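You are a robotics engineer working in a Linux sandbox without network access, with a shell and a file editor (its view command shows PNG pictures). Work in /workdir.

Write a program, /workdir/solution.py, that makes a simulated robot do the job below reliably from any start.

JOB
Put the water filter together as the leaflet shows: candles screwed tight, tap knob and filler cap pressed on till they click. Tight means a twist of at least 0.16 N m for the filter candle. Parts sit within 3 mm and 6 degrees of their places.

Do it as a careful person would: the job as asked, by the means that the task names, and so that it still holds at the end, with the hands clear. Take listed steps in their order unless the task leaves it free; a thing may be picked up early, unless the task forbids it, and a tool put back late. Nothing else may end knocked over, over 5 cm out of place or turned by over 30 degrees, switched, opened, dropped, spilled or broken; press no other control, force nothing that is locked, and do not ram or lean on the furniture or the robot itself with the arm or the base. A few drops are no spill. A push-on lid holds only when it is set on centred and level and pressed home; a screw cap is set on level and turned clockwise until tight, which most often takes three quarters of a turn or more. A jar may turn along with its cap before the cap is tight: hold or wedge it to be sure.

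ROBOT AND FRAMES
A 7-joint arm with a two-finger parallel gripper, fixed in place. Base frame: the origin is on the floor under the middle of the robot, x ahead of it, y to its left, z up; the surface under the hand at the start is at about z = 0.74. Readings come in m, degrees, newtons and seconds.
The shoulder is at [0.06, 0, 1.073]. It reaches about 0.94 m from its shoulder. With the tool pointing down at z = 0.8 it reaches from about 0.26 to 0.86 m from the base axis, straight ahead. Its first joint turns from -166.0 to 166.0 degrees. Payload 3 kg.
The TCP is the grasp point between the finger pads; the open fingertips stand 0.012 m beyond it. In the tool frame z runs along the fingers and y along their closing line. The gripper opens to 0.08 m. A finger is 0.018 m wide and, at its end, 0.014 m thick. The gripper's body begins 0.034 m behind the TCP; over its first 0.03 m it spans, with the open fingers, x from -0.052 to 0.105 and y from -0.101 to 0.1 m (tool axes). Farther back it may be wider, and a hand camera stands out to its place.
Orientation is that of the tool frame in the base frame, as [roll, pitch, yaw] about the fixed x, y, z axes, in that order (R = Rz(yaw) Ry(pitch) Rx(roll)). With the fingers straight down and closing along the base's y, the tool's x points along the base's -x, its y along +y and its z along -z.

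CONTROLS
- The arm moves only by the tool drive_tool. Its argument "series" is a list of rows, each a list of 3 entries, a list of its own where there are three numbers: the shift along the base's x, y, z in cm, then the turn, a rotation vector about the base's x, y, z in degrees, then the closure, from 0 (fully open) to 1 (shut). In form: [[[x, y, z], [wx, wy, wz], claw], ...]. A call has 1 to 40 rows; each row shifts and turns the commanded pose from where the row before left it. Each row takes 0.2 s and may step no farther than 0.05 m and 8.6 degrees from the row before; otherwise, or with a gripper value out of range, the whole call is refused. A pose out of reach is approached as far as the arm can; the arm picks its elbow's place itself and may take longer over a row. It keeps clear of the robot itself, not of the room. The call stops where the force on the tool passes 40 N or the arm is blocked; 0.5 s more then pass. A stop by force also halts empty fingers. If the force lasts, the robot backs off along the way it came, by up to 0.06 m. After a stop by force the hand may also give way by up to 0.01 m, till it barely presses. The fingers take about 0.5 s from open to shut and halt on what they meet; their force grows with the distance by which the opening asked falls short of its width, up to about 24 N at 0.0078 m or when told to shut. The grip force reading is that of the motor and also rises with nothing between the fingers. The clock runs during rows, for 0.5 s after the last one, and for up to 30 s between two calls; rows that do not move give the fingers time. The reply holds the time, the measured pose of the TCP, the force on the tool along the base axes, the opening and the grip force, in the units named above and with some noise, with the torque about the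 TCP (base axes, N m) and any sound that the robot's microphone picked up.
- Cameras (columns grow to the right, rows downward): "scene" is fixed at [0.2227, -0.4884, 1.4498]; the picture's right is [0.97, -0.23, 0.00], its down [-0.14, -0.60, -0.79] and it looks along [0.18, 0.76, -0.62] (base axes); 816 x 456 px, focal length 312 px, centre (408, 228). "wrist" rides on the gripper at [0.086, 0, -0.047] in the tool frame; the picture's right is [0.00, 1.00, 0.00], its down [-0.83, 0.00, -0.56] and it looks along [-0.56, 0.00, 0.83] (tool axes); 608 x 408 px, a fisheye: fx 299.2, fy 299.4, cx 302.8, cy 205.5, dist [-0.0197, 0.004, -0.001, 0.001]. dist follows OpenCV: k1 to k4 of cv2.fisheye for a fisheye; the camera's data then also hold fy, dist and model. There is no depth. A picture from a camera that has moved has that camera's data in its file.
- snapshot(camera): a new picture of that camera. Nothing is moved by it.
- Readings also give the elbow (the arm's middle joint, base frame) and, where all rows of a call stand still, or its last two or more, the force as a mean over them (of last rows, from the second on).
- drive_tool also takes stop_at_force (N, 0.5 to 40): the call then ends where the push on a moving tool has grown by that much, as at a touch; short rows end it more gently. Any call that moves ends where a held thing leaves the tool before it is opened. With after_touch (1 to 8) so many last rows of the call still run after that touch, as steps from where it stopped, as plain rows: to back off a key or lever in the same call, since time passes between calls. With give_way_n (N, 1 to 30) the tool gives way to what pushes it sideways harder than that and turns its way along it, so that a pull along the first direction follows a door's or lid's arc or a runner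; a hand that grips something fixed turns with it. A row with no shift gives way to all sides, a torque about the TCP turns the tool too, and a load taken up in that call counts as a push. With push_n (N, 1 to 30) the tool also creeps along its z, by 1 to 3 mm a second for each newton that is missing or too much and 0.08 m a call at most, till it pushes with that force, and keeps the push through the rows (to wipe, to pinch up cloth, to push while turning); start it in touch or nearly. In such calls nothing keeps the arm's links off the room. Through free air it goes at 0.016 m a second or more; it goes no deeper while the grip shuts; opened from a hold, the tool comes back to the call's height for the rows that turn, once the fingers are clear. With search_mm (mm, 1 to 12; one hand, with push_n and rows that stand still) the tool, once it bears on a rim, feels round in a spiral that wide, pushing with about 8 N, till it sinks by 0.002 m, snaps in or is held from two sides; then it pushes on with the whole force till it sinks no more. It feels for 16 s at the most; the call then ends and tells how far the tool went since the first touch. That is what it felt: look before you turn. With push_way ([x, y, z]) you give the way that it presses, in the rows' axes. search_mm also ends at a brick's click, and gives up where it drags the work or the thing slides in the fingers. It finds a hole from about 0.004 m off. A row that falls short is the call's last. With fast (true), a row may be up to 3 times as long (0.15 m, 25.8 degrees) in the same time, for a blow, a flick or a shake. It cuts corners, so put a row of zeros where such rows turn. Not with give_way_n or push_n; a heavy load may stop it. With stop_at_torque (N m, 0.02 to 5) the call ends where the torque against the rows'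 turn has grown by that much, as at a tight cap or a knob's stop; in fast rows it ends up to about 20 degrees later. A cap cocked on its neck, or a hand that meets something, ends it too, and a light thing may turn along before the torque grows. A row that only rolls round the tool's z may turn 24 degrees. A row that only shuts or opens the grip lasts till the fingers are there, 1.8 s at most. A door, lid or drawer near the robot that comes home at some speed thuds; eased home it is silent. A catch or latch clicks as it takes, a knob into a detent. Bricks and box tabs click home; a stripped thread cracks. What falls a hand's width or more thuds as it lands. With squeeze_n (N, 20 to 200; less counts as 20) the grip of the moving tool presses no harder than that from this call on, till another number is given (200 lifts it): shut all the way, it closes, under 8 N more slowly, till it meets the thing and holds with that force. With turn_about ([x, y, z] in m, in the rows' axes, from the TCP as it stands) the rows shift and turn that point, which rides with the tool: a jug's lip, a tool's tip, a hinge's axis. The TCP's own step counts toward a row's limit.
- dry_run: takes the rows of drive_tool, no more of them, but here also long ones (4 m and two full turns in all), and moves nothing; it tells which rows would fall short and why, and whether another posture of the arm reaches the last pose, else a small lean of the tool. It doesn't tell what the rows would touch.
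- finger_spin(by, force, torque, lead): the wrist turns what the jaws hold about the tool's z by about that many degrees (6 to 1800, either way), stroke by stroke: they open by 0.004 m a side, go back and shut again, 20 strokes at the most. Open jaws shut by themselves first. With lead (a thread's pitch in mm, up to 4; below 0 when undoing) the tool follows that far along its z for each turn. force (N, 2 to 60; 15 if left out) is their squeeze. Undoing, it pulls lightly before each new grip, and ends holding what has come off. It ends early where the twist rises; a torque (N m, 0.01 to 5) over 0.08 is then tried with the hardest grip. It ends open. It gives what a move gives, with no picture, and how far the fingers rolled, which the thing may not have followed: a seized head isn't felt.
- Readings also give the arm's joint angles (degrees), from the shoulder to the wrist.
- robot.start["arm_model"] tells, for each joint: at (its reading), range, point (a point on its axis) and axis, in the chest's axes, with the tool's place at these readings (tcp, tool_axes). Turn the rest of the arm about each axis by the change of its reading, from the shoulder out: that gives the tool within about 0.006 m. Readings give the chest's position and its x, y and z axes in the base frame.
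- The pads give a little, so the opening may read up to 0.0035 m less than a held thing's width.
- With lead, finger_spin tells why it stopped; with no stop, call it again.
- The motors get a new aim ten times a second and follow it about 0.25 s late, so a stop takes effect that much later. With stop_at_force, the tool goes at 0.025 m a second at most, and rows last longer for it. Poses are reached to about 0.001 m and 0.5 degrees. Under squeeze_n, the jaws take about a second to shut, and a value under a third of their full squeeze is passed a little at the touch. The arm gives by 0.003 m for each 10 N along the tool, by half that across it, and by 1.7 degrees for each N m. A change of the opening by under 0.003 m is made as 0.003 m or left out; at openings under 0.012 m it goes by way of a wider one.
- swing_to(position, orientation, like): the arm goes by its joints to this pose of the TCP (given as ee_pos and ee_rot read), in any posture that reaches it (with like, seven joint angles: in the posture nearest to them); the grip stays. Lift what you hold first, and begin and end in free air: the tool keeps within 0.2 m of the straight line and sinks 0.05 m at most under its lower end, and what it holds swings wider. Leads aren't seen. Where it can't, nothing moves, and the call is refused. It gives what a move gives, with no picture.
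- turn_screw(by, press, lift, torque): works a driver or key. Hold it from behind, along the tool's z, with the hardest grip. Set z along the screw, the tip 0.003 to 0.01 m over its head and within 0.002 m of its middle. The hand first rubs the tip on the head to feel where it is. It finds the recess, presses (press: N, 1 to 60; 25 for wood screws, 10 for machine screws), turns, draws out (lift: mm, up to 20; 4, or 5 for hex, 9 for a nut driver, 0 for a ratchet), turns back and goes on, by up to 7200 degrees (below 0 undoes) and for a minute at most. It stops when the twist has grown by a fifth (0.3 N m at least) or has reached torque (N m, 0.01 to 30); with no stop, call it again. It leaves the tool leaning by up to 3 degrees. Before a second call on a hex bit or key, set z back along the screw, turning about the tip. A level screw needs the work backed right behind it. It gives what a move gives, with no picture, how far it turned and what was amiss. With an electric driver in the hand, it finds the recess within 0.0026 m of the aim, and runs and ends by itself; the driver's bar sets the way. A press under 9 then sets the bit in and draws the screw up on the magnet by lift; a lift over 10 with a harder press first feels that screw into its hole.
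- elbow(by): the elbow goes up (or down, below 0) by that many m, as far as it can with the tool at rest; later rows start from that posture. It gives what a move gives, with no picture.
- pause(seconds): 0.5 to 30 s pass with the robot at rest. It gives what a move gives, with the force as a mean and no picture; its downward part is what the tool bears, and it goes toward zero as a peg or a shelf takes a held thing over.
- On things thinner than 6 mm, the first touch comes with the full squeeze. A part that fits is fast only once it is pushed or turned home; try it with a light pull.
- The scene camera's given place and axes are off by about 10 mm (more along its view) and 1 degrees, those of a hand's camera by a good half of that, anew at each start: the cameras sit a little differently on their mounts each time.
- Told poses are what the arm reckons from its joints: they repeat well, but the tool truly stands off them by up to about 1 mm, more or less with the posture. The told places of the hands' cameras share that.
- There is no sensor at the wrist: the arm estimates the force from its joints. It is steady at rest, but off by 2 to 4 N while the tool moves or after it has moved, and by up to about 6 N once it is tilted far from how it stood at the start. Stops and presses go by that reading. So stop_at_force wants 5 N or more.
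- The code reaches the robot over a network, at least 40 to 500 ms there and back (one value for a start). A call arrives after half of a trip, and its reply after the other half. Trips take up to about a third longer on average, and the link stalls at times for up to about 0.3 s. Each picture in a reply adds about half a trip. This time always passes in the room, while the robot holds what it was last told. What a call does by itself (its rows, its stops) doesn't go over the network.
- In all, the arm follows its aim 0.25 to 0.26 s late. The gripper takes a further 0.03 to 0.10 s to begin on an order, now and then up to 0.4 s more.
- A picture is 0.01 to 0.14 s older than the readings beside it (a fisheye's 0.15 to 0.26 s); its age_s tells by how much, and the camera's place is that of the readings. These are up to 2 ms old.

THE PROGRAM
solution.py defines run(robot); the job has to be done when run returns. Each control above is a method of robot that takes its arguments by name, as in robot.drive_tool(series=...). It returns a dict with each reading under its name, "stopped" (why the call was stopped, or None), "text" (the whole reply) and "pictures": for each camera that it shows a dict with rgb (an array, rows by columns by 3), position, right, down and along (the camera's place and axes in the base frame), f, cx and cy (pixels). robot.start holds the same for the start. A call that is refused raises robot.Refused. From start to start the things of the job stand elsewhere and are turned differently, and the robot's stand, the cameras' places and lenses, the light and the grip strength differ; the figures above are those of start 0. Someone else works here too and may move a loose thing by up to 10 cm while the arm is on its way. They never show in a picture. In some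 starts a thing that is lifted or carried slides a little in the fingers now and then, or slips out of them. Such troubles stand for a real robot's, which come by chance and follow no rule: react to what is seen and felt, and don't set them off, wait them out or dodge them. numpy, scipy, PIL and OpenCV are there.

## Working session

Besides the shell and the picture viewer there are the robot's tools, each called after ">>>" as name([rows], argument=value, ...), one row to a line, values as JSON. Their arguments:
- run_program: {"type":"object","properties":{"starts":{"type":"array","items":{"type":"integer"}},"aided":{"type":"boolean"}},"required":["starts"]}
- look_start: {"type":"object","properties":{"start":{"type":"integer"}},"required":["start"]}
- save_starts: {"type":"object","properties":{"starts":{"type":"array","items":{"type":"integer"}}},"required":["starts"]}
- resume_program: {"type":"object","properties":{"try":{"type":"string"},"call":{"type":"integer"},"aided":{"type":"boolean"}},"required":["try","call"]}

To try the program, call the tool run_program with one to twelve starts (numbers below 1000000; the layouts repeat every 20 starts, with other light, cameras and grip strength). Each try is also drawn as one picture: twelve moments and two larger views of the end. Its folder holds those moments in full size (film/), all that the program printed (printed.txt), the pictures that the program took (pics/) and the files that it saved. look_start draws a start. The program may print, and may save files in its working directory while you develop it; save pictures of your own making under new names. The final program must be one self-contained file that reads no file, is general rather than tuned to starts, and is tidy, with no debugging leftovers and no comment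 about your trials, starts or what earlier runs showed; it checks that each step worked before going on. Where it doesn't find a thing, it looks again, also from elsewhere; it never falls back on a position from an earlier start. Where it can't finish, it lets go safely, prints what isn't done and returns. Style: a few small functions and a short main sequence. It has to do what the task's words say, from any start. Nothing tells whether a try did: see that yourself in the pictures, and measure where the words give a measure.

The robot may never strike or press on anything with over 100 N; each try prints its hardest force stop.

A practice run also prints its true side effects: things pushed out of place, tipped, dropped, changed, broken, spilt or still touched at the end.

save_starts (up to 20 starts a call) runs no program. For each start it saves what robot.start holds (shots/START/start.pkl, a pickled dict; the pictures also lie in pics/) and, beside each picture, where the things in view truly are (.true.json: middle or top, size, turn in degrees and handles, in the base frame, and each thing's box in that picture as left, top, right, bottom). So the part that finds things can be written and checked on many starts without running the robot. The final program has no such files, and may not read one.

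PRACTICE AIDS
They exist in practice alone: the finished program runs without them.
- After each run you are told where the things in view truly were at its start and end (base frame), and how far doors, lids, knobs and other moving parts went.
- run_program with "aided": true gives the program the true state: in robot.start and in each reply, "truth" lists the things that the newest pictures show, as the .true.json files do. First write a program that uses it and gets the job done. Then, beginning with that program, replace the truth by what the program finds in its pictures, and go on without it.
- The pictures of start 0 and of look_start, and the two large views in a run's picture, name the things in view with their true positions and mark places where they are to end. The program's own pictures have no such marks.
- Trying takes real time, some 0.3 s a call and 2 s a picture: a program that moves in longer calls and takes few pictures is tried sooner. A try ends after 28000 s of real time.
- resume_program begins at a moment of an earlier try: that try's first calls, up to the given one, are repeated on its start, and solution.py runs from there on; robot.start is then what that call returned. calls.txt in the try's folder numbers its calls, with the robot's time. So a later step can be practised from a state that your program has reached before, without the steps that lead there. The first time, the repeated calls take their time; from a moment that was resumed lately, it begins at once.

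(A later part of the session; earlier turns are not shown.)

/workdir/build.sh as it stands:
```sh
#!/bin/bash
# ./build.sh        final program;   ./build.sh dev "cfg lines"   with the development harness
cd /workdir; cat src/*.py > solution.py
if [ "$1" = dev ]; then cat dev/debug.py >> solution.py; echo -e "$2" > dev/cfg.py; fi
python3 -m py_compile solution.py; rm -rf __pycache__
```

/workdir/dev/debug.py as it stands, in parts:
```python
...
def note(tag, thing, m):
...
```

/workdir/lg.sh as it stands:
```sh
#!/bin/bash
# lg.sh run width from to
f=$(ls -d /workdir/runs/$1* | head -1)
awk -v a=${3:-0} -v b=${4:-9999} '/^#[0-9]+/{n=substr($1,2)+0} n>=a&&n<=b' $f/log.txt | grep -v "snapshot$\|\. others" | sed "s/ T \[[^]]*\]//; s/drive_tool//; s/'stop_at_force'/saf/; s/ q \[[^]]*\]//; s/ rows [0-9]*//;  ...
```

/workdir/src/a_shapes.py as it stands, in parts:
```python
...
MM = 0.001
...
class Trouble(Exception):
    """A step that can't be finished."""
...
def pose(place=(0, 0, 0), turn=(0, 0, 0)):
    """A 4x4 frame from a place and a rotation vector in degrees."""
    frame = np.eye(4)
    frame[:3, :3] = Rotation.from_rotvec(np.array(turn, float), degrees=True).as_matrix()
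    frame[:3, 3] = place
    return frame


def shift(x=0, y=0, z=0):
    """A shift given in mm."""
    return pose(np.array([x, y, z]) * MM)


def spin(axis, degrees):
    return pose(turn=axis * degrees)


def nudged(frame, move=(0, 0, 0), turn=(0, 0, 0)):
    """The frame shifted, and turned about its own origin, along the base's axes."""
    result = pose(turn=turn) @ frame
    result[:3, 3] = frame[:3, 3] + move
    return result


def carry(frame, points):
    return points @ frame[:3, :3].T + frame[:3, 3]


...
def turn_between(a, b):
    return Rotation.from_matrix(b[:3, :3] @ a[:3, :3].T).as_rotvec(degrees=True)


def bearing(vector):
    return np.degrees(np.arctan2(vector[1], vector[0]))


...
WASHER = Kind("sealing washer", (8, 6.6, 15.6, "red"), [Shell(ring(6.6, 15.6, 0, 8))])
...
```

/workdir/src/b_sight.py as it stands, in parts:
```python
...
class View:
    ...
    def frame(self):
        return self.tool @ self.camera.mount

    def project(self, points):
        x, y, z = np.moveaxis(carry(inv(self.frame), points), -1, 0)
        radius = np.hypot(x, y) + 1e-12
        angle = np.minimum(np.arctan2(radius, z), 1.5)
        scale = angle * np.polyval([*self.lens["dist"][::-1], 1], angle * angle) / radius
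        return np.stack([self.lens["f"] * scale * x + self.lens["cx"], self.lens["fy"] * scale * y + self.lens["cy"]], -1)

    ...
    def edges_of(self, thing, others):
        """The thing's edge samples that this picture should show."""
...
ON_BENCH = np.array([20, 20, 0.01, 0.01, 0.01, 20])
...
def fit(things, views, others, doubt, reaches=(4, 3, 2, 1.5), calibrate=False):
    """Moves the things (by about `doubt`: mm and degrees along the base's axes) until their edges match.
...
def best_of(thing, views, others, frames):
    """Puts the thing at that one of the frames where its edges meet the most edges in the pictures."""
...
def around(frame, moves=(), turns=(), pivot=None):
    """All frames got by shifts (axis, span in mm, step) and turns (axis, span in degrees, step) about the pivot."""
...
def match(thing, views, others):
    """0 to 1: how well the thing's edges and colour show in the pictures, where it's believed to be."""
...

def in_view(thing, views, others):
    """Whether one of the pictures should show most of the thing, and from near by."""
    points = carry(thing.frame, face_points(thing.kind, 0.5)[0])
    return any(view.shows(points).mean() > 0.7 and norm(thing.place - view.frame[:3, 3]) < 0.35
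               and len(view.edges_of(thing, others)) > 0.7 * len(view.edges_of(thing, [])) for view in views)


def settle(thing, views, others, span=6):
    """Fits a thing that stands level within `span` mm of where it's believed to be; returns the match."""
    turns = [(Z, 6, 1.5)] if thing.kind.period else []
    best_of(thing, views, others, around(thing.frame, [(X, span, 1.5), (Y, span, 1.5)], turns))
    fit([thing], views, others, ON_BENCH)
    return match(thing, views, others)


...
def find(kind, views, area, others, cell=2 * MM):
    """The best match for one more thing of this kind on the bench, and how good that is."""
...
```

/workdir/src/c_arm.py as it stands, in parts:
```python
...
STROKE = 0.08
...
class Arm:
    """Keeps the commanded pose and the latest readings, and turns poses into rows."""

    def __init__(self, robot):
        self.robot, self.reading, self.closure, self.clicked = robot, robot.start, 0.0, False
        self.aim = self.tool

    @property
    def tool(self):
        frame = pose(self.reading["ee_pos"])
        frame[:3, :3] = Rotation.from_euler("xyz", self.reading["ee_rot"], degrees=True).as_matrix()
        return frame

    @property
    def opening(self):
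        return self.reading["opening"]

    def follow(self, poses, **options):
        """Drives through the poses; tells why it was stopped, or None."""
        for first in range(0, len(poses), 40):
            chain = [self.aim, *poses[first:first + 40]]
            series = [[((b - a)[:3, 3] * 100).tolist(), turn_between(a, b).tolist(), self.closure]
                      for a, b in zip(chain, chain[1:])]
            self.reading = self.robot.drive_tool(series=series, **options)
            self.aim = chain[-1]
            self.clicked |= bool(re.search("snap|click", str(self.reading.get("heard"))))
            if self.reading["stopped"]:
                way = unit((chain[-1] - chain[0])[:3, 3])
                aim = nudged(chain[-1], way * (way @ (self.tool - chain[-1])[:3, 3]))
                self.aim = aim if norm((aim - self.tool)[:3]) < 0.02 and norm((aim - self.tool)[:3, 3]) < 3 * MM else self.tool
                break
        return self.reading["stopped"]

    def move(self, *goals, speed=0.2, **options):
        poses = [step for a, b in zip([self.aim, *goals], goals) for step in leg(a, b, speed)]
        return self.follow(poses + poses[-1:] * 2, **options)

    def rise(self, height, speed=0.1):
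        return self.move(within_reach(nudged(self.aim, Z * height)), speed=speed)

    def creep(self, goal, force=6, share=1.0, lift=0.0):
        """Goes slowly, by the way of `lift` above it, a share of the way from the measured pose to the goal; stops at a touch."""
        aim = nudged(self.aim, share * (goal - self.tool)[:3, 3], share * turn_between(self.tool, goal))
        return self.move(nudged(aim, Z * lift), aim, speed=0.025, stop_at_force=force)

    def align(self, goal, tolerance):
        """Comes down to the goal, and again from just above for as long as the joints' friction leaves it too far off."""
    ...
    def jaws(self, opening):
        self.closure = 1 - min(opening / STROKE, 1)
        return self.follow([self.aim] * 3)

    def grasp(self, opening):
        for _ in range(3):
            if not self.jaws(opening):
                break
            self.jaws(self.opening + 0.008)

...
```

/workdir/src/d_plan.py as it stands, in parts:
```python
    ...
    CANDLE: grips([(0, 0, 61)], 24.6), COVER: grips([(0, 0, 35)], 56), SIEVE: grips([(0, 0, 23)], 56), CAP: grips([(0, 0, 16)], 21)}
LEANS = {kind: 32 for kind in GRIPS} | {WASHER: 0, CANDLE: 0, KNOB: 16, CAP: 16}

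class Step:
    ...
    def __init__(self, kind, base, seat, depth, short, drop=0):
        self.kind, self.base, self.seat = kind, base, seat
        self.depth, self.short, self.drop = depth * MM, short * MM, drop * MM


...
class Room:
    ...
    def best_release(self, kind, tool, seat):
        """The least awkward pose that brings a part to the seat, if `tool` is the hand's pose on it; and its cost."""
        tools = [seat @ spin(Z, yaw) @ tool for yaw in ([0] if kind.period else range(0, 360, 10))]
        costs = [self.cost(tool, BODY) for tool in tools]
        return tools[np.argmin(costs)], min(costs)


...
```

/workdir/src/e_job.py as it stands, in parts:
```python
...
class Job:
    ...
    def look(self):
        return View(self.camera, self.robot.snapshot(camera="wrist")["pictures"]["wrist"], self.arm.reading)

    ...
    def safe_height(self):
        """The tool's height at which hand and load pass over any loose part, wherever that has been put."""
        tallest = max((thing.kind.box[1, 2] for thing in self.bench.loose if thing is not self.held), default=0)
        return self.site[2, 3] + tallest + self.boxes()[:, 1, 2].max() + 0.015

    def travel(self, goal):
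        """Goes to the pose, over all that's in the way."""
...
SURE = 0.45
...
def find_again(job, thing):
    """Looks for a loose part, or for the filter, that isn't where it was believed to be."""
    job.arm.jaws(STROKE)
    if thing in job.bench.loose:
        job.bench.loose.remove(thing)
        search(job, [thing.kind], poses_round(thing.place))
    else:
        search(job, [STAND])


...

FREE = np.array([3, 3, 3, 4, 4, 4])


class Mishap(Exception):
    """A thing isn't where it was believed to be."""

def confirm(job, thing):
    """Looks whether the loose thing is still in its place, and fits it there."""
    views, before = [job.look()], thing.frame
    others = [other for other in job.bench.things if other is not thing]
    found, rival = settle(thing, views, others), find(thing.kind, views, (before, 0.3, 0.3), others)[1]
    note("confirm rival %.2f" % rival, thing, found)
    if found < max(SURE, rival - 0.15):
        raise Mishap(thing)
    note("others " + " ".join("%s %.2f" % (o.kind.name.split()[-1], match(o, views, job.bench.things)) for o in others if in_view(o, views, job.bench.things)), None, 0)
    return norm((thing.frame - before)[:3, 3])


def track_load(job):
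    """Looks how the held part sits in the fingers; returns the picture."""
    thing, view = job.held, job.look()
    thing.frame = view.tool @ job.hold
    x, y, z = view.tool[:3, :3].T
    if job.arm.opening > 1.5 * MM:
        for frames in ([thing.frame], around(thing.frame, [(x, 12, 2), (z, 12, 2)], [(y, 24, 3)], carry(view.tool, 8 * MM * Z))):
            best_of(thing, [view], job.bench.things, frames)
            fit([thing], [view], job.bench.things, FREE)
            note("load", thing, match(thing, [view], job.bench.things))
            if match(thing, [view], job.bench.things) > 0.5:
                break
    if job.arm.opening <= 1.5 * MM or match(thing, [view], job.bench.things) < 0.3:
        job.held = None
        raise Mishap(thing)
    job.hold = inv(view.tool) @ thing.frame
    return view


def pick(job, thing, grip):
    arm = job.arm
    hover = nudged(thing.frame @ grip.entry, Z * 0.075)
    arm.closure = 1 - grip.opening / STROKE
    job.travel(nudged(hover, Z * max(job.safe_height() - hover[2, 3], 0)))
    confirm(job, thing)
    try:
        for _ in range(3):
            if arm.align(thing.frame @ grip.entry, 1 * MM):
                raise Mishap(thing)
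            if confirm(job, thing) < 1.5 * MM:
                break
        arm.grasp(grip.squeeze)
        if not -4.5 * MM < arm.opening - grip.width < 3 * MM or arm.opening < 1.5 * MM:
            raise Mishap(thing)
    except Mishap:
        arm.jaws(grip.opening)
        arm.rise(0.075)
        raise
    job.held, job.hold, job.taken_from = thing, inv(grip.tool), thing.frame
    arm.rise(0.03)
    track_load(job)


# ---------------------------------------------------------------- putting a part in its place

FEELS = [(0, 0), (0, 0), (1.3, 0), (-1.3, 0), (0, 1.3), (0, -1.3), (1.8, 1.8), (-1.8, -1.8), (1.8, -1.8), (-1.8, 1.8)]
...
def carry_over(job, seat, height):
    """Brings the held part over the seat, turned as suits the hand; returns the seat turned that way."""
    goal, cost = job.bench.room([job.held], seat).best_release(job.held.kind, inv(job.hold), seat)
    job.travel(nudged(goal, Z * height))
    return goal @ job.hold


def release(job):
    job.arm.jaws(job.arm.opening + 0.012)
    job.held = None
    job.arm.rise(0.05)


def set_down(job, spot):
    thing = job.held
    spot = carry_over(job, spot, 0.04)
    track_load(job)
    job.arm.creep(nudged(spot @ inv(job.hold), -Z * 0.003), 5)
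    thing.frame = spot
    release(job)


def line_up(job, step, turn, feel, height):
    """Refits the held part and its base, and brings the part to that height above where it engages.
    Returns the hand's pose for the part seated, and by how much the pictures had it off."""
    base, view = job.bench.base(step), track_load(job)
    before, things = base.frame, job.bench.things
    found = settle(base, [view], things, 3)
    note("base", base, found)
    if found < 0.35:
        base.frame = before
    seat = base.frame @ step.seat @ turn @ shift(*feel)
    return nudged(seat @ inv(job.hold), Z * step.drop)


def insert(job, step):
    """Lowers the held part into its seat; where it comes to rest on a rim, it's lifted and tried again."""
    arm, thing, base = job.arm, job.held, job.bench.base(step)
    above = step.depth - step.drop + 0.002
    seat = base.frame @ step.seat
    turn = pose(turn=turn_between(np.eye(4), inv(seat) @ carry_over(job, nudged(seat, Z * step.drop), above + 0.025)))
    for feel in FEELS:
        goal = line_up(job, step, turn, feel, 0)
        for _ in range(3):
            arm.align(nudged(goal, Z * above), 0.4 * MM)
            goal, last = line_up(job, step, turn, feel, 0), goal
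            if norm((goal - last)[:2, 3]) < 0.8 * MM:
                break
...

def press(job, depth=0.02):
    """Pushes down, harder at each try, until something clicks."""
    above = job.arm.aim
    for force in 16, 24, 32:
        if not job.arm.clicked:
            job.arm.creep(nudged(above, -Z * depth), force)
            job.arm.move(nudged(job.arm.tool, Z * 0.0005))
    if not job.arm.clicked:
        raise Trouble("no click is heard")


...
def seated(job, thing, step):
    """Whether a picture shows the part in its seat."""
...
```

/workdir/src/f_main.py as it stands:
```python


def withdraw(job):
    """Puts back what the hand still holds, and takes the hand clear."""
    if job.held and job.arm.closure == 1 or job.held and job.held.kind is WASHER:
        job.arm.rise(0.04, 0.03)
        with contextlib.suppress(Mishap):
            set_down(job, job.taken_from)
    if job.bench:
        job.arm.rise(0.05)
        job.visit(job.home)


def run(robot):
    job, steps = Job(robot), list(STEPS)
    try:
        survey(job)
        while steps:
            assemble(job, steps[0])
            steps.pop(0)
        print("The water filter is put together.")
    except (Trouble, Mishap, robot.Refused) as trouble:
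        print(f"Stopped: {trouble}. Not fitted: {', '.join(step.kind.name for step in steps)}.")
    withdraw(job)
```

```bash
cd /workdir; python3 - <<'EOF'
import re
p='src/e_job.py'; s=open(p).read()

s=s.replace('''    """Looks for a loose part, or for the filter, that isn't where it was believed to be."""
    job.arm.jaws(STROKE)
''','''    """Looks for a loose part, or for the filter, that isn't where it was believed to be."""
''')

a=s.index('def confirm(job, thing):'); b=s.index('# ---------------------------------------------------------------- putting a part')
s=s[:a]+'''def confirm(job, thing):
    """Looks whether the loose thing is still in its place, and fits it there; returns the picture."""
    view, before = job.look(), thing.frame
    others = [other for other in job.bench.things if other is not thing]
    found, rival = settle(thing, [view], others), find(thing.kind, [view], (before, 0.3, 0.3), others)[1]
    note("confirm rival %.2f" % rival, thing, found)
    if found < max(SURE, rival - 0.15):
        raise Mishap(thing)
    note("others " + " ".join("%s %.2f" % (o.kind.name.split()[-1], match(o, [view], job.bench.things)) for o in others if in_view(o, [view], job.bench.things)), None, 0)
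    return view


def track_load(job):
    """Looks whether the held part is still there and whether it has slid in the fingers; returns the picture."""
    thing, view, things = job.held, job.look(), job.bench.things
    kept = thing.frame = view.tool @ job.hold
    if not job.arm.holds:
        job.held = None
        raise Mishap(thing)
    if len(view.edges_of(thing, things)) > 20:
        x, y, z = view.tool[:3, :3].T
        for frames in [kept], around(kept, [(x, 12, 2), (z, 12, 2)], [(y, 24, 3)], carry(view.tool, 8 * MM * Z)):
            best_of(thing, [view], things, frames)
            fit([thing], [view], things, FREE)
            found = match(thing, [view], things)
            note("load %.1f px" % drift(thing, view, kept), thing, found)
            if found > SURE:
                break
        if found < 0.3:
            raise Mishap(thing)
        thing.frame = thing.frame if drift(thing, view, kept) > SLID else kept
        note("kept", thing, match(thing, [view], things))
        job.hold = inv(view.tool) @ thing.frame
    return view


def approach(job, thing, grip):
    """Brings the open fingers round the thing, which is looked at from above and again from there."""
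    hover = nudged(thing.frame @ grip.entry, Z * 0.075)
    job.travel(nudged(hover, Z * max(job.safe_height() - hover[2, 3], 0)))
    above = confirm(job, thing)
    seen = thing.frame
    for _ in range(3):
        aimed = thing.frame
        if job.arm.align(aimed @ grip.entry, 1 * MM):
            raise Mishap(thing)
        near = confirm(job, thing)
        if norm((thing.frame - seen)[:3, 3]) < 3 * MM:
            fit([thing], [above, near], job.bench.things, ON_BENCH, (2, 1.5))
            note("joint", thing, match(thing, [above, near], job.bench.things))
        if norm((thing.frame - aimed)[:3, 3]) < 1.5 * MM:
            return


def pick(job, thing, grip):
    arm = job.arm
    arm.jaws(grip.opening)
    try:
        approach(job, thing, grip)
        arm.grasp(grip.squeeze)
        if not arm.holds or not -4.5 * MM < arm.opening - grip.width < 3 * MM:
            arm.jaws(grip.opening)
            raise Mishap(thing)
    except Mishap:
        arm.rise(0.075)
        raise
    miss = (inv(arm.tool) @ thing.frame @ grip.entry)[:3, 3]
    job.held, job.hold, job.taken_from = thing, pose(miss * [1, 0, 1]) @ inv(grip.tool), thing.frame
    arm.rise(0.03)
    track_load(job)


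'''+s[b:]
s=s.replace('FREE = np.array([3, 3, 3, 4, 4, 4])\n','FREE = np.array([3, 3, 3, 4, 4, 4])\nSLID = 2.5\n')

a=s.index('def release(job):'); b=s.index('def press(job')
s=s[:a]+'''def release(job):
    job.arm.jaws(max(job.arm.opening + 0.006, 0.015))
    job.held = None
    job.arm.rise(0.05)


def set_down(job, spot):
    thing = job.held
    spot = carry_over(job, spot, 0.04)
    with contextlib.suppress(Mishap):
        track_load(job)
    job.arm.creep(nudged(spot @ inv(job.hold), -Z * 0.003), 5)
    thing.frame = spot
    release(job)


def line_up(job, step, offset):
    """Brings the held part over its base, to just above where it engages; returns the hand's pose for it seated."""
    base, things = job.bench.base(step), job.bench.things
    view, before = track_load(job), base.frame
    found = settle(base, [view], things)
    note("base", base, found)
    if found < 0.35:
        base.frame = before
        if max(match(thing, [view], things) for thing in job.bench.built) < 0.35:
            raise Mishap(base)
    for _ in range(3):
        goal = nudged(base.frame @ step.seat @ offset @ inv(job.hold), Z * step.drop)
        job.arm.align(nudged(goal, Z * step.above), 0.4 * MM)
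        hold = job.hold
        view = track_load(job)
        if np.allclose(hold, job.hold):
            break
    return goal


def insert(job, step):
    """Lowers the held part into its seat; where it comes to rest on a rim, it's lifted and tried again."""
    arm, thing = job.arm, job.held
    seat = job.bench.base(step).frame @ step.seat
    turn = pose(turn=turn_between(np.eye(4), inv(seat) @ carry_over(job, nudged(seat, Z * step.drop), step.above + 0.025)))
    for feel in FEELS:
        goal = line_up(job, step, shift(*feel) @ turn)
        arm.creep(nudged(goal, -Z * (0.001 if step.drop else 0.005)), 5)
        thing.frame = arm.tool @ job.hold
        note("in %s" % ((arm.tool - goal)[:3, 3] / MM).round(1), thing, 0)
        if (arm.tool - goal)[2, 3] < step.short:
            return
        arm.move(nudged(goal, Z * (step.above + 0.025)), speed=0.05)
    raise Trouble(f"the {step.kind.name} doesn't go into its seat")


'''+s[b:]
open(p,'w').write(s)

p='src/d_plan.py'; s=open(p).read()
s=s.replace('''        self.depth, self.short, self.drop = depth * MM, short * MM, drop * MM
''','''        self.above, self.short, self.drop = (depth - drop + 2) * MM, short * MM, drop * MM
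''')
s=s.replace('''        tools = [seat @ spin(Z, yaw) @ tool for yaw in ([0] if kind.period else range(0, 360, 10))]
''','''        headings = np.array(ASLANT if kind is WASHER else range(0, 360, 10))
        tools = [seat @ spin(Z, yaw) @ tool for yaw in ([0] if kind.period else headings - bearing(-tool[:3, 0]))]
''')
s=s.replace('''LEANS = {kind: 32''','''ASLANT = (33, 147, 213, 327)  # the headings that leave the fingers room to open inside the upper tank
LEANS = {kind: 32''')
open(p,'w').write(s)

p='src/c_arm.py'; s=open(p).read()
s=s.replace('''    def follow(self, poses, **options):''','''    @property
    def holds(self):
        """Whether something keeps the fingers wider than they were told to be."""
        return self.opening > STROKE * (1 - self.closure) + 0.5 * MM

    def follow(self, poses, **options):''')
open(p,'w').write(s)

p='src/b_sight.py'; s=open(p).read()
s=s.replace('''def in_view(thing''','''def drift(thing, view, frame):
    """By how many pixels the thing's edges stand off from where they'd be at that frame."""
    points = thing.kind.edges[:, 0]
    return norm(view.project(carry(thing.frame, points)) - view.project(carry(frame, points)), axis=1).mean()


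def in_view(thing''')
open(p,'w').write(s)

p='src/f_main.py'; s=open(p).read()
s=s.replace('''    if job.held and job.arm.closure == 1 or job.held and job.held.kind is WASHER:
        job.arm.rise(0.04, 0.03)
        with contextlib.suppress(Mishap):
            set_down(job, job.taken_from)
''','''    if job.held and job.arm.holds:
        job.arm.rise(0.04, 0.03)
        set_down(job, job.taken_from)
''')
open(p,'w').write(s)
EOF
grep -h "o0\.[0-9] \|o1\.[0-9] " runs/*/log.txt | head -5 | cut -c1-250; grep -h "o30\.\|o29\.\|o31\." runs/01*/log.txt | grep -o " o[0-9.]*" | sort | uniq -c; sed -n 1,60p dev/t_grip.py
```

```text
#20 drive_tool {} rows 15 t63 p [0.5164, 0.4661, 0.881] F [-0.5, 0.8, -0.3] T [-0.1, -0.09, 0.02] o0.0 q [ 87  43 -47 102  39  53  68] 
#21 elbow {'by': 0.2}  t65 p [0.5163, 0.4666, 0.8812] F [0.2, 0.5, 0.1] T [-0.1, 0.02, 0.0] o0.0 q [ 47  31  -2 104   1  45  90] out of reach, approached as far as the arm can: row 1
#22 drive_tool {} rows 3 t66 p [0.5162, 0.4664, 0.8808] F [0.5, 0.6, 0.1] T [-0.12, 0.06, 0.02] o0.0 q [ 47  31  -2 104   1  45  90] 
#23 drive_tool {} rows 11 t69 p [0.5165, 0.4667, 0.8233] F [-3.3, -1.6, 4.5] T [0.08, -0.15, 0.09] o0.0 q [ 47  37  -2 103   1  39  90] 
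#24 drive_tool {'stop_at_force': 15} rows 8 t71 p [0.517, 0.4674, 0.822] F [0.1, 0.9, -0.1] T [-0.1, 0.12, -0.08] o0.0 q [ 47  38  -2 103   1  39  90] stopped in row 4: FORCE
      5  o30.4
      6  o31.2
      3  o31.4
from t_lay import *
for n in map(int,sys.argv[1:]):
    TT=truth_things(layout(n)); t0=time.time()
    if not [t for t in TT if t.kind is STAND]: TT.append(Thing(STAND,pose([0.515,0.571,0.74],Z*-45) if n!=9 else pose([0.769,0.04,0.74],Z*-90)))
    B=Bench([t for t in TT if t.kind is STAND],[t for t in TT if t.kind is not STAND]); out=[]; S=B.built[0].frame
    uv=lambda f:'(%d,%d)'%tuple(carry(inv(S),f[:3,3])[:2]/MM)
    for st in STEPS:
        for _ in range(5):
            try: t,g,spot=B.next_move(st)
            except Trouble as e: out.append('FAIL '+st.kind.name); t=[t for t in B.loose if t.kind is st.kind][0]; break
            gap=B.room([t],t.frame).clearance(t.frame@g.entry,hand_boxes(g.opening))/MM; nm=t.kind.name.split()[-1][:4]
            if spot is None:
                if gap<5: out.append('%s g%.1f'%(nm,gap))
                break
            out.append('[%s]%s%s>%s l%d g%.0f'%(st.kind.name[:3],nm,uv(t.frame),uv(spot),g.lean,gap)); t.frame=spot; t.aside=True
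        t.frame=B.base(st).frame@st.seat; B.loose.remove(t); B.built.append(t)
    print(n,'; '.join(out),'%.0fs'%(time.time()-t0),flush=True)
```

```bash
cd /workdir; python3 - <<'EOF'
p='src/e_job.py'; s=open(p).read()
s=s.replace('''    arm.jaws(grip.opening)
    try:
        approach(job, thing, grip)
        arm.grasp(grip.squeeze)
        if not arm.holds or not -4.5 * MM < arm.opening - grip.width < 3 * MM:
            arm.jaws(grip.opening)
            raise Mishap(thing)
    except Mishap:
        arm.rise(0.075)
        raise
''','''    arm.closure = 1 - grip.opening / STROKE
    approach(job, thing, grip)
    arm.grasp(grip.squeeze)
    if not arm.holds or not -4.5 * MM < arm.opening - grip.width < 3 * MM:
        arm.jaws(grip.opening)
        raise Mishap(thing)
''')
s=s.replace('''where it was believed to be."""
    if thing in job.bench.loose:
        job.bench.loose.remove(thing)''','''where it was believed to be."""
    job.arm.rise(0.075)
    job.arm.closure = 0
    if thing in job.bench.loose:
        job.bench.loose.remove(thing)''')
open(p,'w').write(s)
EOF
./build.sh dev ""
```

```text
(no output)
```

>>> run_program(starts=[21,22,23,24], aided=true)

```text
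start 21: the program ran to its end; ended at 418 s after 202 calls; force stops 0; side effects: none; picture: runs/021_start21/film.png
truly, at the start (base frame, m): drip dish middle [0.326, 0.451, 0.747], turned -48.0 degrees; drip grid middle [0.442, 0.384, 0.749], turned -33.0 degrees; clear lower tank middle [0.202, 0.695, 0.79], turned -60.0 degrees; mineral cartridge middle [0.269, 0.528, 0.778], turned -43.0 degrees; blue upper tank middle [0.341, 0.825, 0.778], turned -60.0 degrees; red sealing washer middle [0.534, 0.342, 0.744], turned -39.0 degrees; red sealing washer middle [0.627, 0.328, 0.744], turned -36.0 degrees; red sealing washer middle [0.663, 0.271, 0.744], turned -69.0 degrees; filter cover middle [0.794, 0.438, 0.762], turned -57.0 degrees; green filler sieve middle [0.484, 0.292, 0.755], turned -42.0 degrees; blue tap knob middle [0.65, 0.166, 0.749], turned -58.0 degrees; filter candle middle [0.605, 0.388, 0.777], turned -50.0 degrees; filter candle middle [0.695, 0.357, 0.777], turned -25.0 degrees; filter candle middle [0.767, 0.303, 0.777], turned -69.0 degrees; blue filler cap middle [0.552, 0.246, 0.754], turned -45.0 degrees
truly, at the end (base frame, m): drip dish middle [0.447, 0.505, 0.754], turned -45.0 degrees; drip grid middle [0.448, 0.505, 0.76], turned -45.0 degrees; clear lower tank middle [0.495, 0.551, 0.874], turned -45.0 degrees; mineral cartridge middle [0.516, 0.572, 0.866], turned -64.0 degrees; blue upper tank middle [0.516, 0.571, 0.95], turned -45.0 degrees; red sealing washer middle [0.627, 0.328, 0.744], turned -36.0 degrees; red sealing washer middle [0.663, 0.271, 0.744], turned -69.0 degrees; filter cover middle [0.794, 0.438, 0.762], turned -57.0 degrees; green filler sieve middle [0.484, 0.292, 0.755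], turned -42.0 degrees; blue tap knob middle [0.447, 0.504, 0.871], turned 41.0 degrees; filter candle middle [0.605, 0.388, 0.777], turned -50.0 degrees; filter candle middle [0.695, 0.357, 0.777], turned -25.0 degrees; filter candle middle [0.767, 0.303, 0.777], turned -69.0 degrees; blue filler cap middle [0.552, 0.246, 0.754], turned -45.0 degrees
FAILED Trouble('no sealing washer is in sight')

start 22: the program ran to its end; ended at 208 s after 103 calls; force stops 0; side effects: none; picture: runs/021_start22/film.png
truly, at the start (base frame, m): drip dish middle [0.315, 0.495, 0.747], turned -12.0 degrees; drip grid middle [0.423, 0.366, 0.749], turned -45.0 degrees; clear lower tank middle [0.205, 0.706, 0.79], turned -46.0 degrees; mineral cartridge middle [0.347, 0.616, 0.778], turned -38.0 degrees; blue upper tank middle [0.391, 0.839, 0.778], turned -19.0 degrees; red sealing washer middle [0.52, 0.37, 0.744], turned -42.0 degrees; red sealing washer middle [0.595, 0.301, 0.744], turned -45.0 degrees; red sealing washer middle [0.685, 0.242, 0.744], turned -41.0 degrees; filter cover middle [0.722, 0.431, 0.762], turned -54.0 degrees; green filler sieve middle [0.494, 0.284, 0.755], turned -60.0 degrees; blue tap knob middle [0.601, 0.152, 0.749], turned -46.0 degrees; filter candle middle [0.604, 0.374, 0.777], turned -56.0 degrees; filter candle middle [0.662, 0.324, 0.777], turned -48.0 degrees; filter candle middle [0.731, 0.274, 0.777], turned -54.0 degrees; blue filler cap middle [0.577, 0.232, 0.754], turned -39.0 degrees; filter stand middle [0.488, 0.545, 0.785], turned -45.0 degrees
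truly, at the end (base frame, m): drip dish middle [0.315, 0.496, 0.747], turned -11.0 degrees; drip grid middle [0.423, 0.366, 0.749], turned -45.0 degrees; clear lower tank middle [0.205, 0.706, 0.79], turned -46.0 degrees; mineral cartridge middle [0.347, 0.616, 0.778], turned -38.0 degrees; blue upper tank middle [0.391, 0.839, 0.778], turned -19.0 degrees; red sealing washer middle [0.52, 0.37, 0.744], turned -42.0 degrees; red sealing washer middle [0.595, 0.301, 0.744], turned -45.0 degrees; red sealing washer middle [0.685, 0.242, 0.744], turned -41.0 degrees; filter cover middle [0.722, 0.431, 0.762], turned -54.0 degrees; green filler sieve middle [0.494, 0.284, 0.755], turned -60.0 degrees; blue tap knob middle [0.601, 0.152, 0.749], turned -46.0 degrees; filter candle middle [0.604, 0.374, 0.777], turned -56.0 degrees; filter candle middle [0.662, 0.324, 0.777], turned -48.0 degrees; filter candle middle [0.731, 0.274, 0.777], turned -54.0 degrees; blue filler cap middle [0.577, 0.232, 0.754], turned -39.0 degrees; filter stand middle [0.488, 0.545, 0.785], turned -45.0 degrees
FAILED Trouble("the drip dish doesn't go into its seat")

start 23: the program ran to its end; ended at 1007 s after 349 calls; force stops 0; side effects: none; picture: runs/021_start23/film.png
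truly, at the start (base frame, m): drip dish middle [0.31, 0.455, 0.747], turned -48.0 degrees; drip grid middle [0.415, 0.399, 0.749], turned -50.0 degrees; clear lower tank middle [0.211, 0.692, 0.79], turned -41.0 degrees; mineral cartridge middle [0.274, 0.551, 0.778], turned -54.0 degrees; blue upper tank middle [0.437, 0.819, 0.778], turned -40.0 degrees; red sealing washer middle [0.554, 0.347, 0.744], turned -65.0 degrees; red sealing washer middle [0.607, 0.31, 0.744], turned -44.0 degrees; red sealing washer middle [0.693, 0.231, 0.744], turned -23.0 degrees; filter cover middle [0.782, 0.422, 0.762], turned -56.0 degrees; green filler sieve middle [0.484, 0.311, 0.755], turned -44.0 degrees; blue tap knob middle [0.664, 0.185, 0.749], turned -39.0 degrees; filter candle middle [0.573, 0.415, 0.777], turned -30.0 degrees; filter candle middle [0.66, 0.369, 0.777], turned -44.0 degrees; filter candle middle [0.733, 0.275, 0.777], turned -33.0 degrees; blue filler cap middle [0.557, 0.235, 0.754], turned -52.0 degrees
truly, at the end (base frame, m): drip dish middle [0.447, 0.504, 0.754], turned -45.0 degrees; drip grid middle [0.447, 0.504, 0.76], turned -44.0 degrees; clear lower tank middle [0.493, 0.551, 0.874], turned -45.0 degrees; blue upper tank middle [0.514, 0.572, 0.95], turned -45.0 degrees; filter cover middle [0.514, 0.572, 1.003], turned -45.0 degrees; green filler sieve middle [0.514, 0.573, 1.02], turned -33.0 degrees; blue tap knob middle [0.446, 0.503, 0.871], turned 81.0 degrees; blue filler cap middle [0.514, 0.573, 1.044], turned -22.0 degrees
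DONE

start 24: the program ran to its end; ended at 414 s after 176 calls; force stops 0; side effects: none; picture: runs/021_start24/film.png
truly, at the start (base frame, m): drip dish middle [0.334, 0.459, 0.747], turned -23.0 degrees; drip grid middle [0.395, 0.371, 0.749], turned -38.0 degrees; clear lower tank middle [0.222, 0.682, 0.79], turned -34.0 degrees; mineral cartridge middle [0.258, 0.52, 0.778], turned -35.0 degrees; blue upper tank middle [0.394, 0.783, 0.778], turned -59.0 degrees; red sealing washer middle [0.517, 0.357, 0.744], turned -25.0 degrees; red sealing washer middle [0.599, 0.304, 0.744], turned -33.0 degrees; red sealing washer middle [0.645, 0.204, 0.744], turned -44.0 degrees; filter cover middle [0.782, 0.454, 0.762], turned -47.0 degrees; green filler sieve middle [0.459, 0.313, 0.755], turned -52.0 degrees; blue tap knob middle [0.696, 0.236, 0.749], turned -9.0 degrees; filter candle middle [0.607, 0.414, 0.777], turned -58.0 degrees; filter candle middle [0.652, 0.347, 0.777], turned -52.0 degrees; filter candle middle [0.749, 0.271, 0.777], turned -40.0 degrees; blue filler cap middle [0.549, 0.254, 0.754], turned -47.0 degrees; filter stand middle [0.488, 0.544, 0.785], turned -45.0 degrees
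truly, at the end (base frame, m): drip dish middle [0.447, 0.504, 0.754], turned -45.0 degrees; drip grid middle [0.448, 0.504, 0.76], turned -45.0 degrees; clear lower tank middle [0.494, 0.552, 0.874], turned -45.0 degrees; mineral cartridge middle [0.346, 0.401, 0.778], turned -55.0 degrees; blue upper tank middle [0.23, 0.71, 0.778], turned -45.0 degrees; red sealing washer middle [0.517, 0.357, 0.744], turned -25.0 degrees; red sealing washer middle [0.599, 0.304, 0.744], turned -33.0 degrees; red sealing washer middle [0.645, 0.204, 0.744], turned -44.0 degrees; filter cover middle [0.782, 0.454, 0.762], turned -47.0 degrees; green filler sieve middle [0.459, 0.313, 0.755], turned -52.0 degrees; blue tap knob middle [0.447, 0.504, 0.872], turned 61.0 degrees; filter candle middle [0.607, 0.414, 0.777], turned -58.0 degrees; filter candle middle [0.652, 0.347, 0.777], turned -52.0 degrees; filter candle middle [0.749, 0.271, 0.777], turned -40.0 degrees; blue filler cap middle [0.549, 0.254, 0.754], turned -47.0 degrees; filter stand middle [0.488, 0.544, 0.785], turned -45.0 degrees
FAILED Trouble('the hand has no room to take the tap knob')
```

```bash
cd /workdir; ./lg.sh 021_start22 200 19 62
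```

```text
#19 {} t53 p [0.57, 0.3266, 0.9699] F [-1.5, 0.4, -0.3] o79.9 
=== checkpoint 0 call 19 cpu 18
#20 {} t59 p [0.3482, 0.4756, 0.8663] F [0.5, -1.0, -0.7] o14.6 
 . confirm rival 0.81 dish m0.81 S [-87.6 -196.5 0.] up [0. 0.] yaw 32.4 H [14.3 37.9 126.2] err [-0.7 0.5 -0.2] tilt 0
#22 {saf: 6} t66 p [0.3504, 0.4753, 0.7606] F [-1.8, 1.2, -1.4] o14.6 
#23 {saf: 6} t68 p [0.3502, 0.4756, 0.7601] F [0.4, -1.2, -1.4] o14.6 
 . confirm rival 0.62 dish m0.62 S [-87.9 -196.1 0.] up [0. 0.] yaw 33.0 H [-7.7 39.4 22.5] err [-0.6 1.1 -0.2] tilt 0
 . joint dish m0.72 S [-87.6 -196.5 0.] up [0. 0.] yaw 32.6 H [-7.2 39.3 22.4] err [-0.7 0.6 -0.2] tilt 0
#25 {} t71 p [0.3502, 0.4757, 0.7602] F [0.4, -1.5, -1.4] o2.0 
#26 {} t72 p [0.3498, 0.4752, 0.7896] F [0.9, 0.1, -2.2] o2.0 
 . load 1.2 px dish m0.71 S [-87. -197. 29.7] up [-0.5 0.4] yaw 32.7 H [-6.9 38.8 22.2] err [-0.7 -0.2 -0.6] tilt 0
 . kept dish m0.58 S [-87. -196.6 29.5] up [0.2 -0.1] yaw 32.5 H [-7.2 38.6 22.4] err [-0.4 0. -0.7] tilt 0
#28 {} t77 p [0.4647, 0.4674, 0.8003] F [1.4, -0.1, -1.0] o2.0 
 . load 1.8 px dish m0.65 S [0.7 -99.8 40.7] up [-1.3 0.5] yaw -0.7 H [-6. 38. 21.6] err [-1. -0.2 0.5] tilt 0
 . kept dish m0.44 S [0.1 -98.5 40.3] up [0.2 -0.2] yaw 0.1 H [-7.2 38.6 22.4] err [-0.4 1. 0.] tilt 0
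 . base stand m0.74 S [-0.5 0. 0.] up [-0. -0.] yaw 0.1 H [-95. 39.1 82.5] err [-0.6 0.7 2.1] tilt 0
#30 {saf: 6} t80 p [0.4654, 0.4688, 0.7751] F [-1.1, 0.8, -1.0] o2.0 
 . load 2.6 px dish m0.71 S [1.1 -99.2 15.9] up [-1.5 0.2] yaw -1.4 H [-5.3 37.1 21.1] err [-1.3 -2.1 0.7] tilt 1
 . kept dish m0.71 S [1.1 -99.2 15.9] up [-1.5 0.2] yaw -1.4 H [-5.3 37.1 21.1] err [-1.3 -2.1 0.7] tilt 1
#32 {saf: 6} t82 p [0.467, 0.4715, 0.7735] F [-0.6, 0.0, -2.4] o2.0 
 . load 0.9 px dish m0.68 S [0.1 -97.7 15.3] up [-0.9 0.3] yaw -0.8 H [-4.9 36.7 20.7] err [-0.9 -2.3 1.1] tilt 1
 . kept dish m0.67 S [-0.3 -97.2 15.1] up [-0.3 0.4] yaw 0.1 H [-5.3 37.1 21.1] err [-0.7 -1.7 0.8] tilt 1
#34 {saf: 5} t84 p [0.4668, 0.4716, 0.7731] F [0.8, 0.4, -1.4] o2.0  3: FORCE
 . in [-0.1 0.2 7.9] dish m0.00 S [-0.5 -97.2 14.7] up [-0.3 0.3] yaw 0.1 H [-5.3 37.1 21.1] err [-0.9 -1.6 1.5] tilt 1
#35 {} t86 p [0.4659, 0.4712, 0.7981] F [0.0, -0.6, -2.2] o2.0 
 . load 1.5 px dish m0.64 S [-1.7 -97.5 39.3] up [-0.4 0.4] yaw -0.2 H [-5.8 37.9 21.7] err [-1. -0.9 0.1] tilt 1
 . kept dish m0.57 S [-0.9 -98.1 39.8] up [-0.2 0.3] yaw 0.1 H [-5.3 37.1 21.1] err [-0.8 -2. 0.5] tilt 1
 . base stand m0.72 S [-0.7 0.2 0.] up [-0. -0.] yaw 0.1 H [-93. 33.3 80.5] err [-0.7 0.9 2.1] tilt 0
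#37 {saf: 6} t89 p [0.4677, 0.4708, 0.7733] F [1.0, -0.9, -0.7] o2.0 
#38 {saf: 6} t91 p [0.4669, 0.4718, 0.7721] F [1.1, 0.8, -0.4] o2.0 
#39 {saf: 6} t94 p [0.4673, 0.4717, 0.7733] F [-0.3, 1.3, -0.3] o2.0 
#40 {saf: 6} t97 p [0.4662, 0.4719, 0.7728] F [0.0, -0.2, -1.3] o2.0 
#41 {saf: 6} t100 p [0.4671, 0.4714, 0.7736] F [0.8, 0.9, -1.1] o2.0 
#42 {saf: 6} t102 p [0.4667, 0.4719, 0.7735] F [0.1, -0.9, -1.1] o2.0 
 . load 1.3 px dish m0.72 S [-1.7 -95.9 14.8] up [0.1 -0.5] yaw 0.1 H [-6.2 37.9 21.8] err [-0.9 -0.9 0.6] tilt 1
 . kept dish m0.61 S [-0.8 -96.9 15.4] up [0. -0.1] yaw 0.0 H [-5.3 37.1 21.] err [-0.9 -2.2 1.1] tilt 1
#44 {saf: 5} t104 p [0.4668, 0.4726, 0.7723] F [-1.1, -0.3, -0.1] o2.0  3: FORCE
 . in [-0. 0.9 7.1] dish m0.00 S [-1.2 -96.3 14.1] up [-0.1 -0.2] yaw 0.0 H [-5.3 37.1 21.1] err [-0.8 -1.5 0.9] tilt 2
#45 {} t106 p [0.4662, 0.4712, 0.7978] F [0.4, -0.9, -2.2] o2.0 
 . load 1.5 px dish m0.62 S [-1.6 -97.1 39.3] up [-0.1 -0.1] yaw -0.1 H [-5.8 37.9 21.6] err [-0.6 -0.8 0.] tilt 1
 . kept dish m0.61 S [-0.7 -97.7 39.7] up [0. -0.1] yaw -0.0 H [-5.3 37.1 21.] err [-0.4 -1.9 0.4] tilt 1
 . base stand m0.80 S [-0.4 0.5 0.] up [-0. -0.] yaw 0.1 H [-92.6 33.2 80.9] err [-0.2 1. 2.1] tilt 0
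#47 {saf: 6} t109 p [0.4686, 0.4708, 0.773] F [-0.2, 0.4, 0.1] o2.0 
 . load 0.6 px dish m0.73 S [1.1 -96. 14.7] up [0.2 -0.3] yaw 0.2 H [-5.7 37.2 21.3] err [0.1 -2. 0.5] tilt 1
 . kept dish m0.63 S [1.2 -96.5 14.9] up [0.1 0.4] yaw 0.0 H [-5.2 37.1 21.1] err [-0.1 -2.3 0.6] tilt 1
#49 {saf: 5} t110 p [0.4686, 0.471, 0.7724] F [-1.1, -1.9, -0.4] o2.0  3: FORCE
 . in [0.3 0.2 7.2] dish m0.00 S [1.1 -96.2 14.3] up [0.1 0.3] yaw -0.0 H [-5.3 37.1 21.1] err [-0.1 -2.1 1.] tilt 1
#50 {} t112 p [0.4678, 0.4703, 0.798] F [0.5, 0.5, -3.0] o2.0 
 . load 1.7 px dish m0.59 S [-0. -96.4 39.5] up [0.2 0.1] yaw 0.3 H [-6.1 38.1 21.7] err [-1. -0.4 0.2] tilt 1
 . kept dish m0.56 S [1. -97.4 39.9] up [0.2 0.4] yaw 0.0 H [-5.2 37.1 21.1] err [-0.9 -1.8 0.6] tilt 1
 . base stand m0.77 S [-0.5 0.6 0.] up [-0. 0.] yaw 0.1 H [-92.8 35.1 80.4] err [-0.2 1.1 2.1] tilt 0
#52 {saf: 6} t116 p [0.4663, 0.4724, 0.7734] F [-0.3, -0.4, 0.1] o2.0 
 . load 1.3 px dish m0.74 S [-1.9 -96.2 14.8] up [-0.7 -0.8] yaw -0.4 H [-5.9 37.7 21.3] err [-0.4 -0.9 0.5] tilt 1
 . kept dish m0.58 S [-1.3 -96.9 14.9] up [-0.5 0.1] yaw 0.0 H [-5.3 37.1 21.] err [-0.3 -1.8 0.7] tilt 1
#54 {saf: 5} t117 p [0.4673, 0.4726, 0.7721] F [-0.5, -1.1, -0.7] o2.0  3: FORCE
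 . in [0.9 -0.1 6.9] dish m0.00 S [-0.9 -95.8 14.] up [-0.1 -0.5] yaw 0.0 H [-5.3 37.1 21.1] err [-0.3 -1.4 0.7] tilt 2
#55 {} t119 p [0.4665, 0.4721, 0.7975] F [-0.5, -0.6, -1.7] o2.0 
 . load 1.4 px dish m0.60 S [-1.7 -96.4 38.9] up [-0.7 -0.3] yaw -0.2 H [-5.8 37.8 21.3] err [-0.3 -1.2 0.7] tilt 1
 . kept dish m0.55 S [-1. -97. 39.1] up [-0.4 0.2] yaw 0.1 H [-5.2 37.1 21.] err [-0.1 -2.1 0.8] tilt 1
 . base stand m0.70 S [-0.3 0.3 0.] up [-0. -0.] yaw 0.0 H [-91.9 33.1 79.8] err [-0.3 0.7 2.1] tilt 0
#57 {saf: 6} t122 p [0.4677, 0.4715, 0.7732] F [1.0, -1.5, 0.1] o2.0 
#58 {saf: 6} t125 p [0.4684, 0.4725, 0.7737] F [-0.1, -0.4, -0.7] o2.0 
#59 {saf: 6} t128 p [0.4677, 0.4722, 0.7728] F [0.4, 0.4, -1.0] o2.0 
#60 {saf: 6} t130 p [0.4677, 0.4723, 0.7733] F [-0.5, 0.1, -1.7] o2.0 
 . load 1.3 px dish m0.74 S [-1.2 -95. 14.9] up [0.1 -0.9] yaw -0.0 H [-6.2 37.8 21.5] err [-0.9 -0.7 0.7] tilt 2
 . kept dish m0.62 S [-0.4 -95.9 15.2] up [0.1 0.] yaw 0.0 H [-5.3 37.1 21.1] err [-1. -1.8 0.9] tilt 2
#62 {saf: 5} t132 p [0.4682, 0.4731, 0.7716] F [-2.2, -0.7, -1.0] o2.0  3: FORCE
 . in [0.1 0.7 6.4] dish m0.00 S [-0.6 -95. 13.4] up [0. -0.] yaw 0.0 H [-5.3 37.1 21.1] err [-0.5 -2. 0.2] tilt 2
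```

```bash
cd /workdir; ./lg.sh 021_start21 200 140 180
```

```text
#140 {} t281 p [0.5325, 0.3426, 0.7862] F [-0.8, 2.2, -1.2] o30.4 
 . load 3.9 px washer m0.86 S [173.5 -148.5 30.9] up [-0.6 -0.] yaw -0.1 H [-1.7 0.3 16.6] err [-0.3 1.3 -1.4] tilt 1
 . kept washer m0.86 S [173.5 -148.5 30.9] up [-0.6 -0.] yaw -0.1 H [-1.7 0.3 16.6] err [-0.3 1.3 -1.4] tilt 1
#142 {} t288 p [0.4714, 0.6157, 0.9813] F [-0.9, 2.1, -1.7] o30.4 
 . load 0.3 px washer m0.91 S [-59.9 1.8 225.6] up [-0.2 -0.3] yaw -87.2 H [-2.4 0.2 16.9] err [1.9 -0.4 -1.6] tilt 0
 . kept washer m0.90 S [-60.6 1.5 226.] up [0.2 -0.3] yaw -87.2 H [-1.7 0.3 16.6] err [1.2 -0.2 -1.3] tilt 0
 . base tank m0.82 S [1.1 0.4 172.] up [-0. -0.] yaw -0.5 H [-52.8 -34.7 70.3] err [0.1 0.5 -1.2] tilt 0
#144 {saf: 6} t291 p [0.472, 0.6141, 0.9554] F [-1.3, 1.9, -0.6] o30.4 
#146 {saf: 5} t293 p [0.4721, 0.6141, 0.9547] F [-1.0, 1.9, -0.5] o30.4 
 . in [-0.1 -0.2 -0.1] washer m0.00 S [-58.8 0.7 199.4] up [-0. 0.1] yaw -87.7 H [-1.7 0.3 16.6] err [0.9 0.1 -1.9] tilt 0
#147 {} t294 p [0.4721, 0.6141, 0.9547] F [-1.1, 2.0, -0.4] o36.5 
#148 {} t296 p [0.4723, 0.6144, 1.0042] F [-0.6, 2.4, -0.7] o36.5 
 . seated [1.9 1. -2.1] 0.1 washer m0.00 S [-57. 1.9 173.9] up [0. -0.1] yaw -0.5 H [-3.5 -0.4 91.5] err [1. -0.4 -3.3] tilt 0
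#150 {} t299 p [0.4722, 0.6141, 1.0036] F [-0.6, 0.9, -1.1] o36.5 
 . seated [0.1 -0.1 0.1] 0.3 washer m0.00 S [-58.8 0.9 176.1] up [-0.3 0.1] yaw -0.5 H [-1.2 -1.7 88.7] err [-1. 0.2 -1.1] tilt 0
 . MISHAP washer m0.00 S [-58.8 0.9 176.1] up [-0.3 0.1] yaw -0.5 H [-1.2 -1.7 88.7] err [-1. 0.2 -1.1] tilt 0
#152 {} t302 p [0.4725, 0.6143, 1.0791] F [0.1, 2.8, -1.2] o36.5 
#153 {} t305 p [0.4541, 0.6167, 1.0309] F [-1.4, 2.6, 0.5] o80.2 
#155 {} t310 p [0.4727, 0.5958, 1.0302] F [-1.3, 1.5, -0.3] o80.2 
#157 {} t314 p [0.4935, 0.6135, 1.0301] F [-0.3, 1.3, -1.3] o80.2 
#158 elbow {'by': 0.2} t315 p [0.494, 0.6133, 1.0303] F [-0.2, 1.3, 0.1] o80.2 OOR: row 1
#159 {} t317 p [0.4936, 0.6137, 1.0302] F [-0.2, 1.4, -0.3] o80.2 
 . found sealing washer
#161 {} t322 p [0.3731, 0.657, 1.0293] F [0.0, 2.2, -0.5] o80.2 
#163 {} t327 p [0.4163, 0.5866, 1.0297] F [-0.7, 2.3, -2.0] o80.2 
#165 {} t332 p [0.4306, 0.4173, 1.0292] F [-1.2, 2.7, -1.4] o80.2 
#167 {} t337 p [0.5717, 0.3608, 0.9999] F [0.4, 2.0, -0.2] o80.2 
#169 {} t341 p [0.6212, 0.2821, 0.9899] F [-0.3, 0.6, -0.3] o80.2 
#171 {} t346 p [0.6138, 0.2898, 0.9694] F [-0.6, 2.0, -0.7] o80.2 
#172 elbow {'by': 0.2} t347 p [0.6138, 0.2898, 0.9695] F [-0.5, 2.0, -0.7] o80.2 OOR: row 1
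#173 {} t348 p [0.6138, 0.2899, 0.9695] F [-0.5, 2.1, -0.7] o80.2 
 . found sealing washer
#175 {} t354 p [0.303, 0.7278, 1.0097] F [-1.7, 2.4, -0.9] o80.2 
#177 {} t359 p [0.3461, 0.6572, 0.9896] F [0.2, 2.5, -0.1] o80.2 
#179 {} t365 p [0.3607, 0.4878, 1.0299] F [0.5, 1.8, -0.9] o80.2 
```

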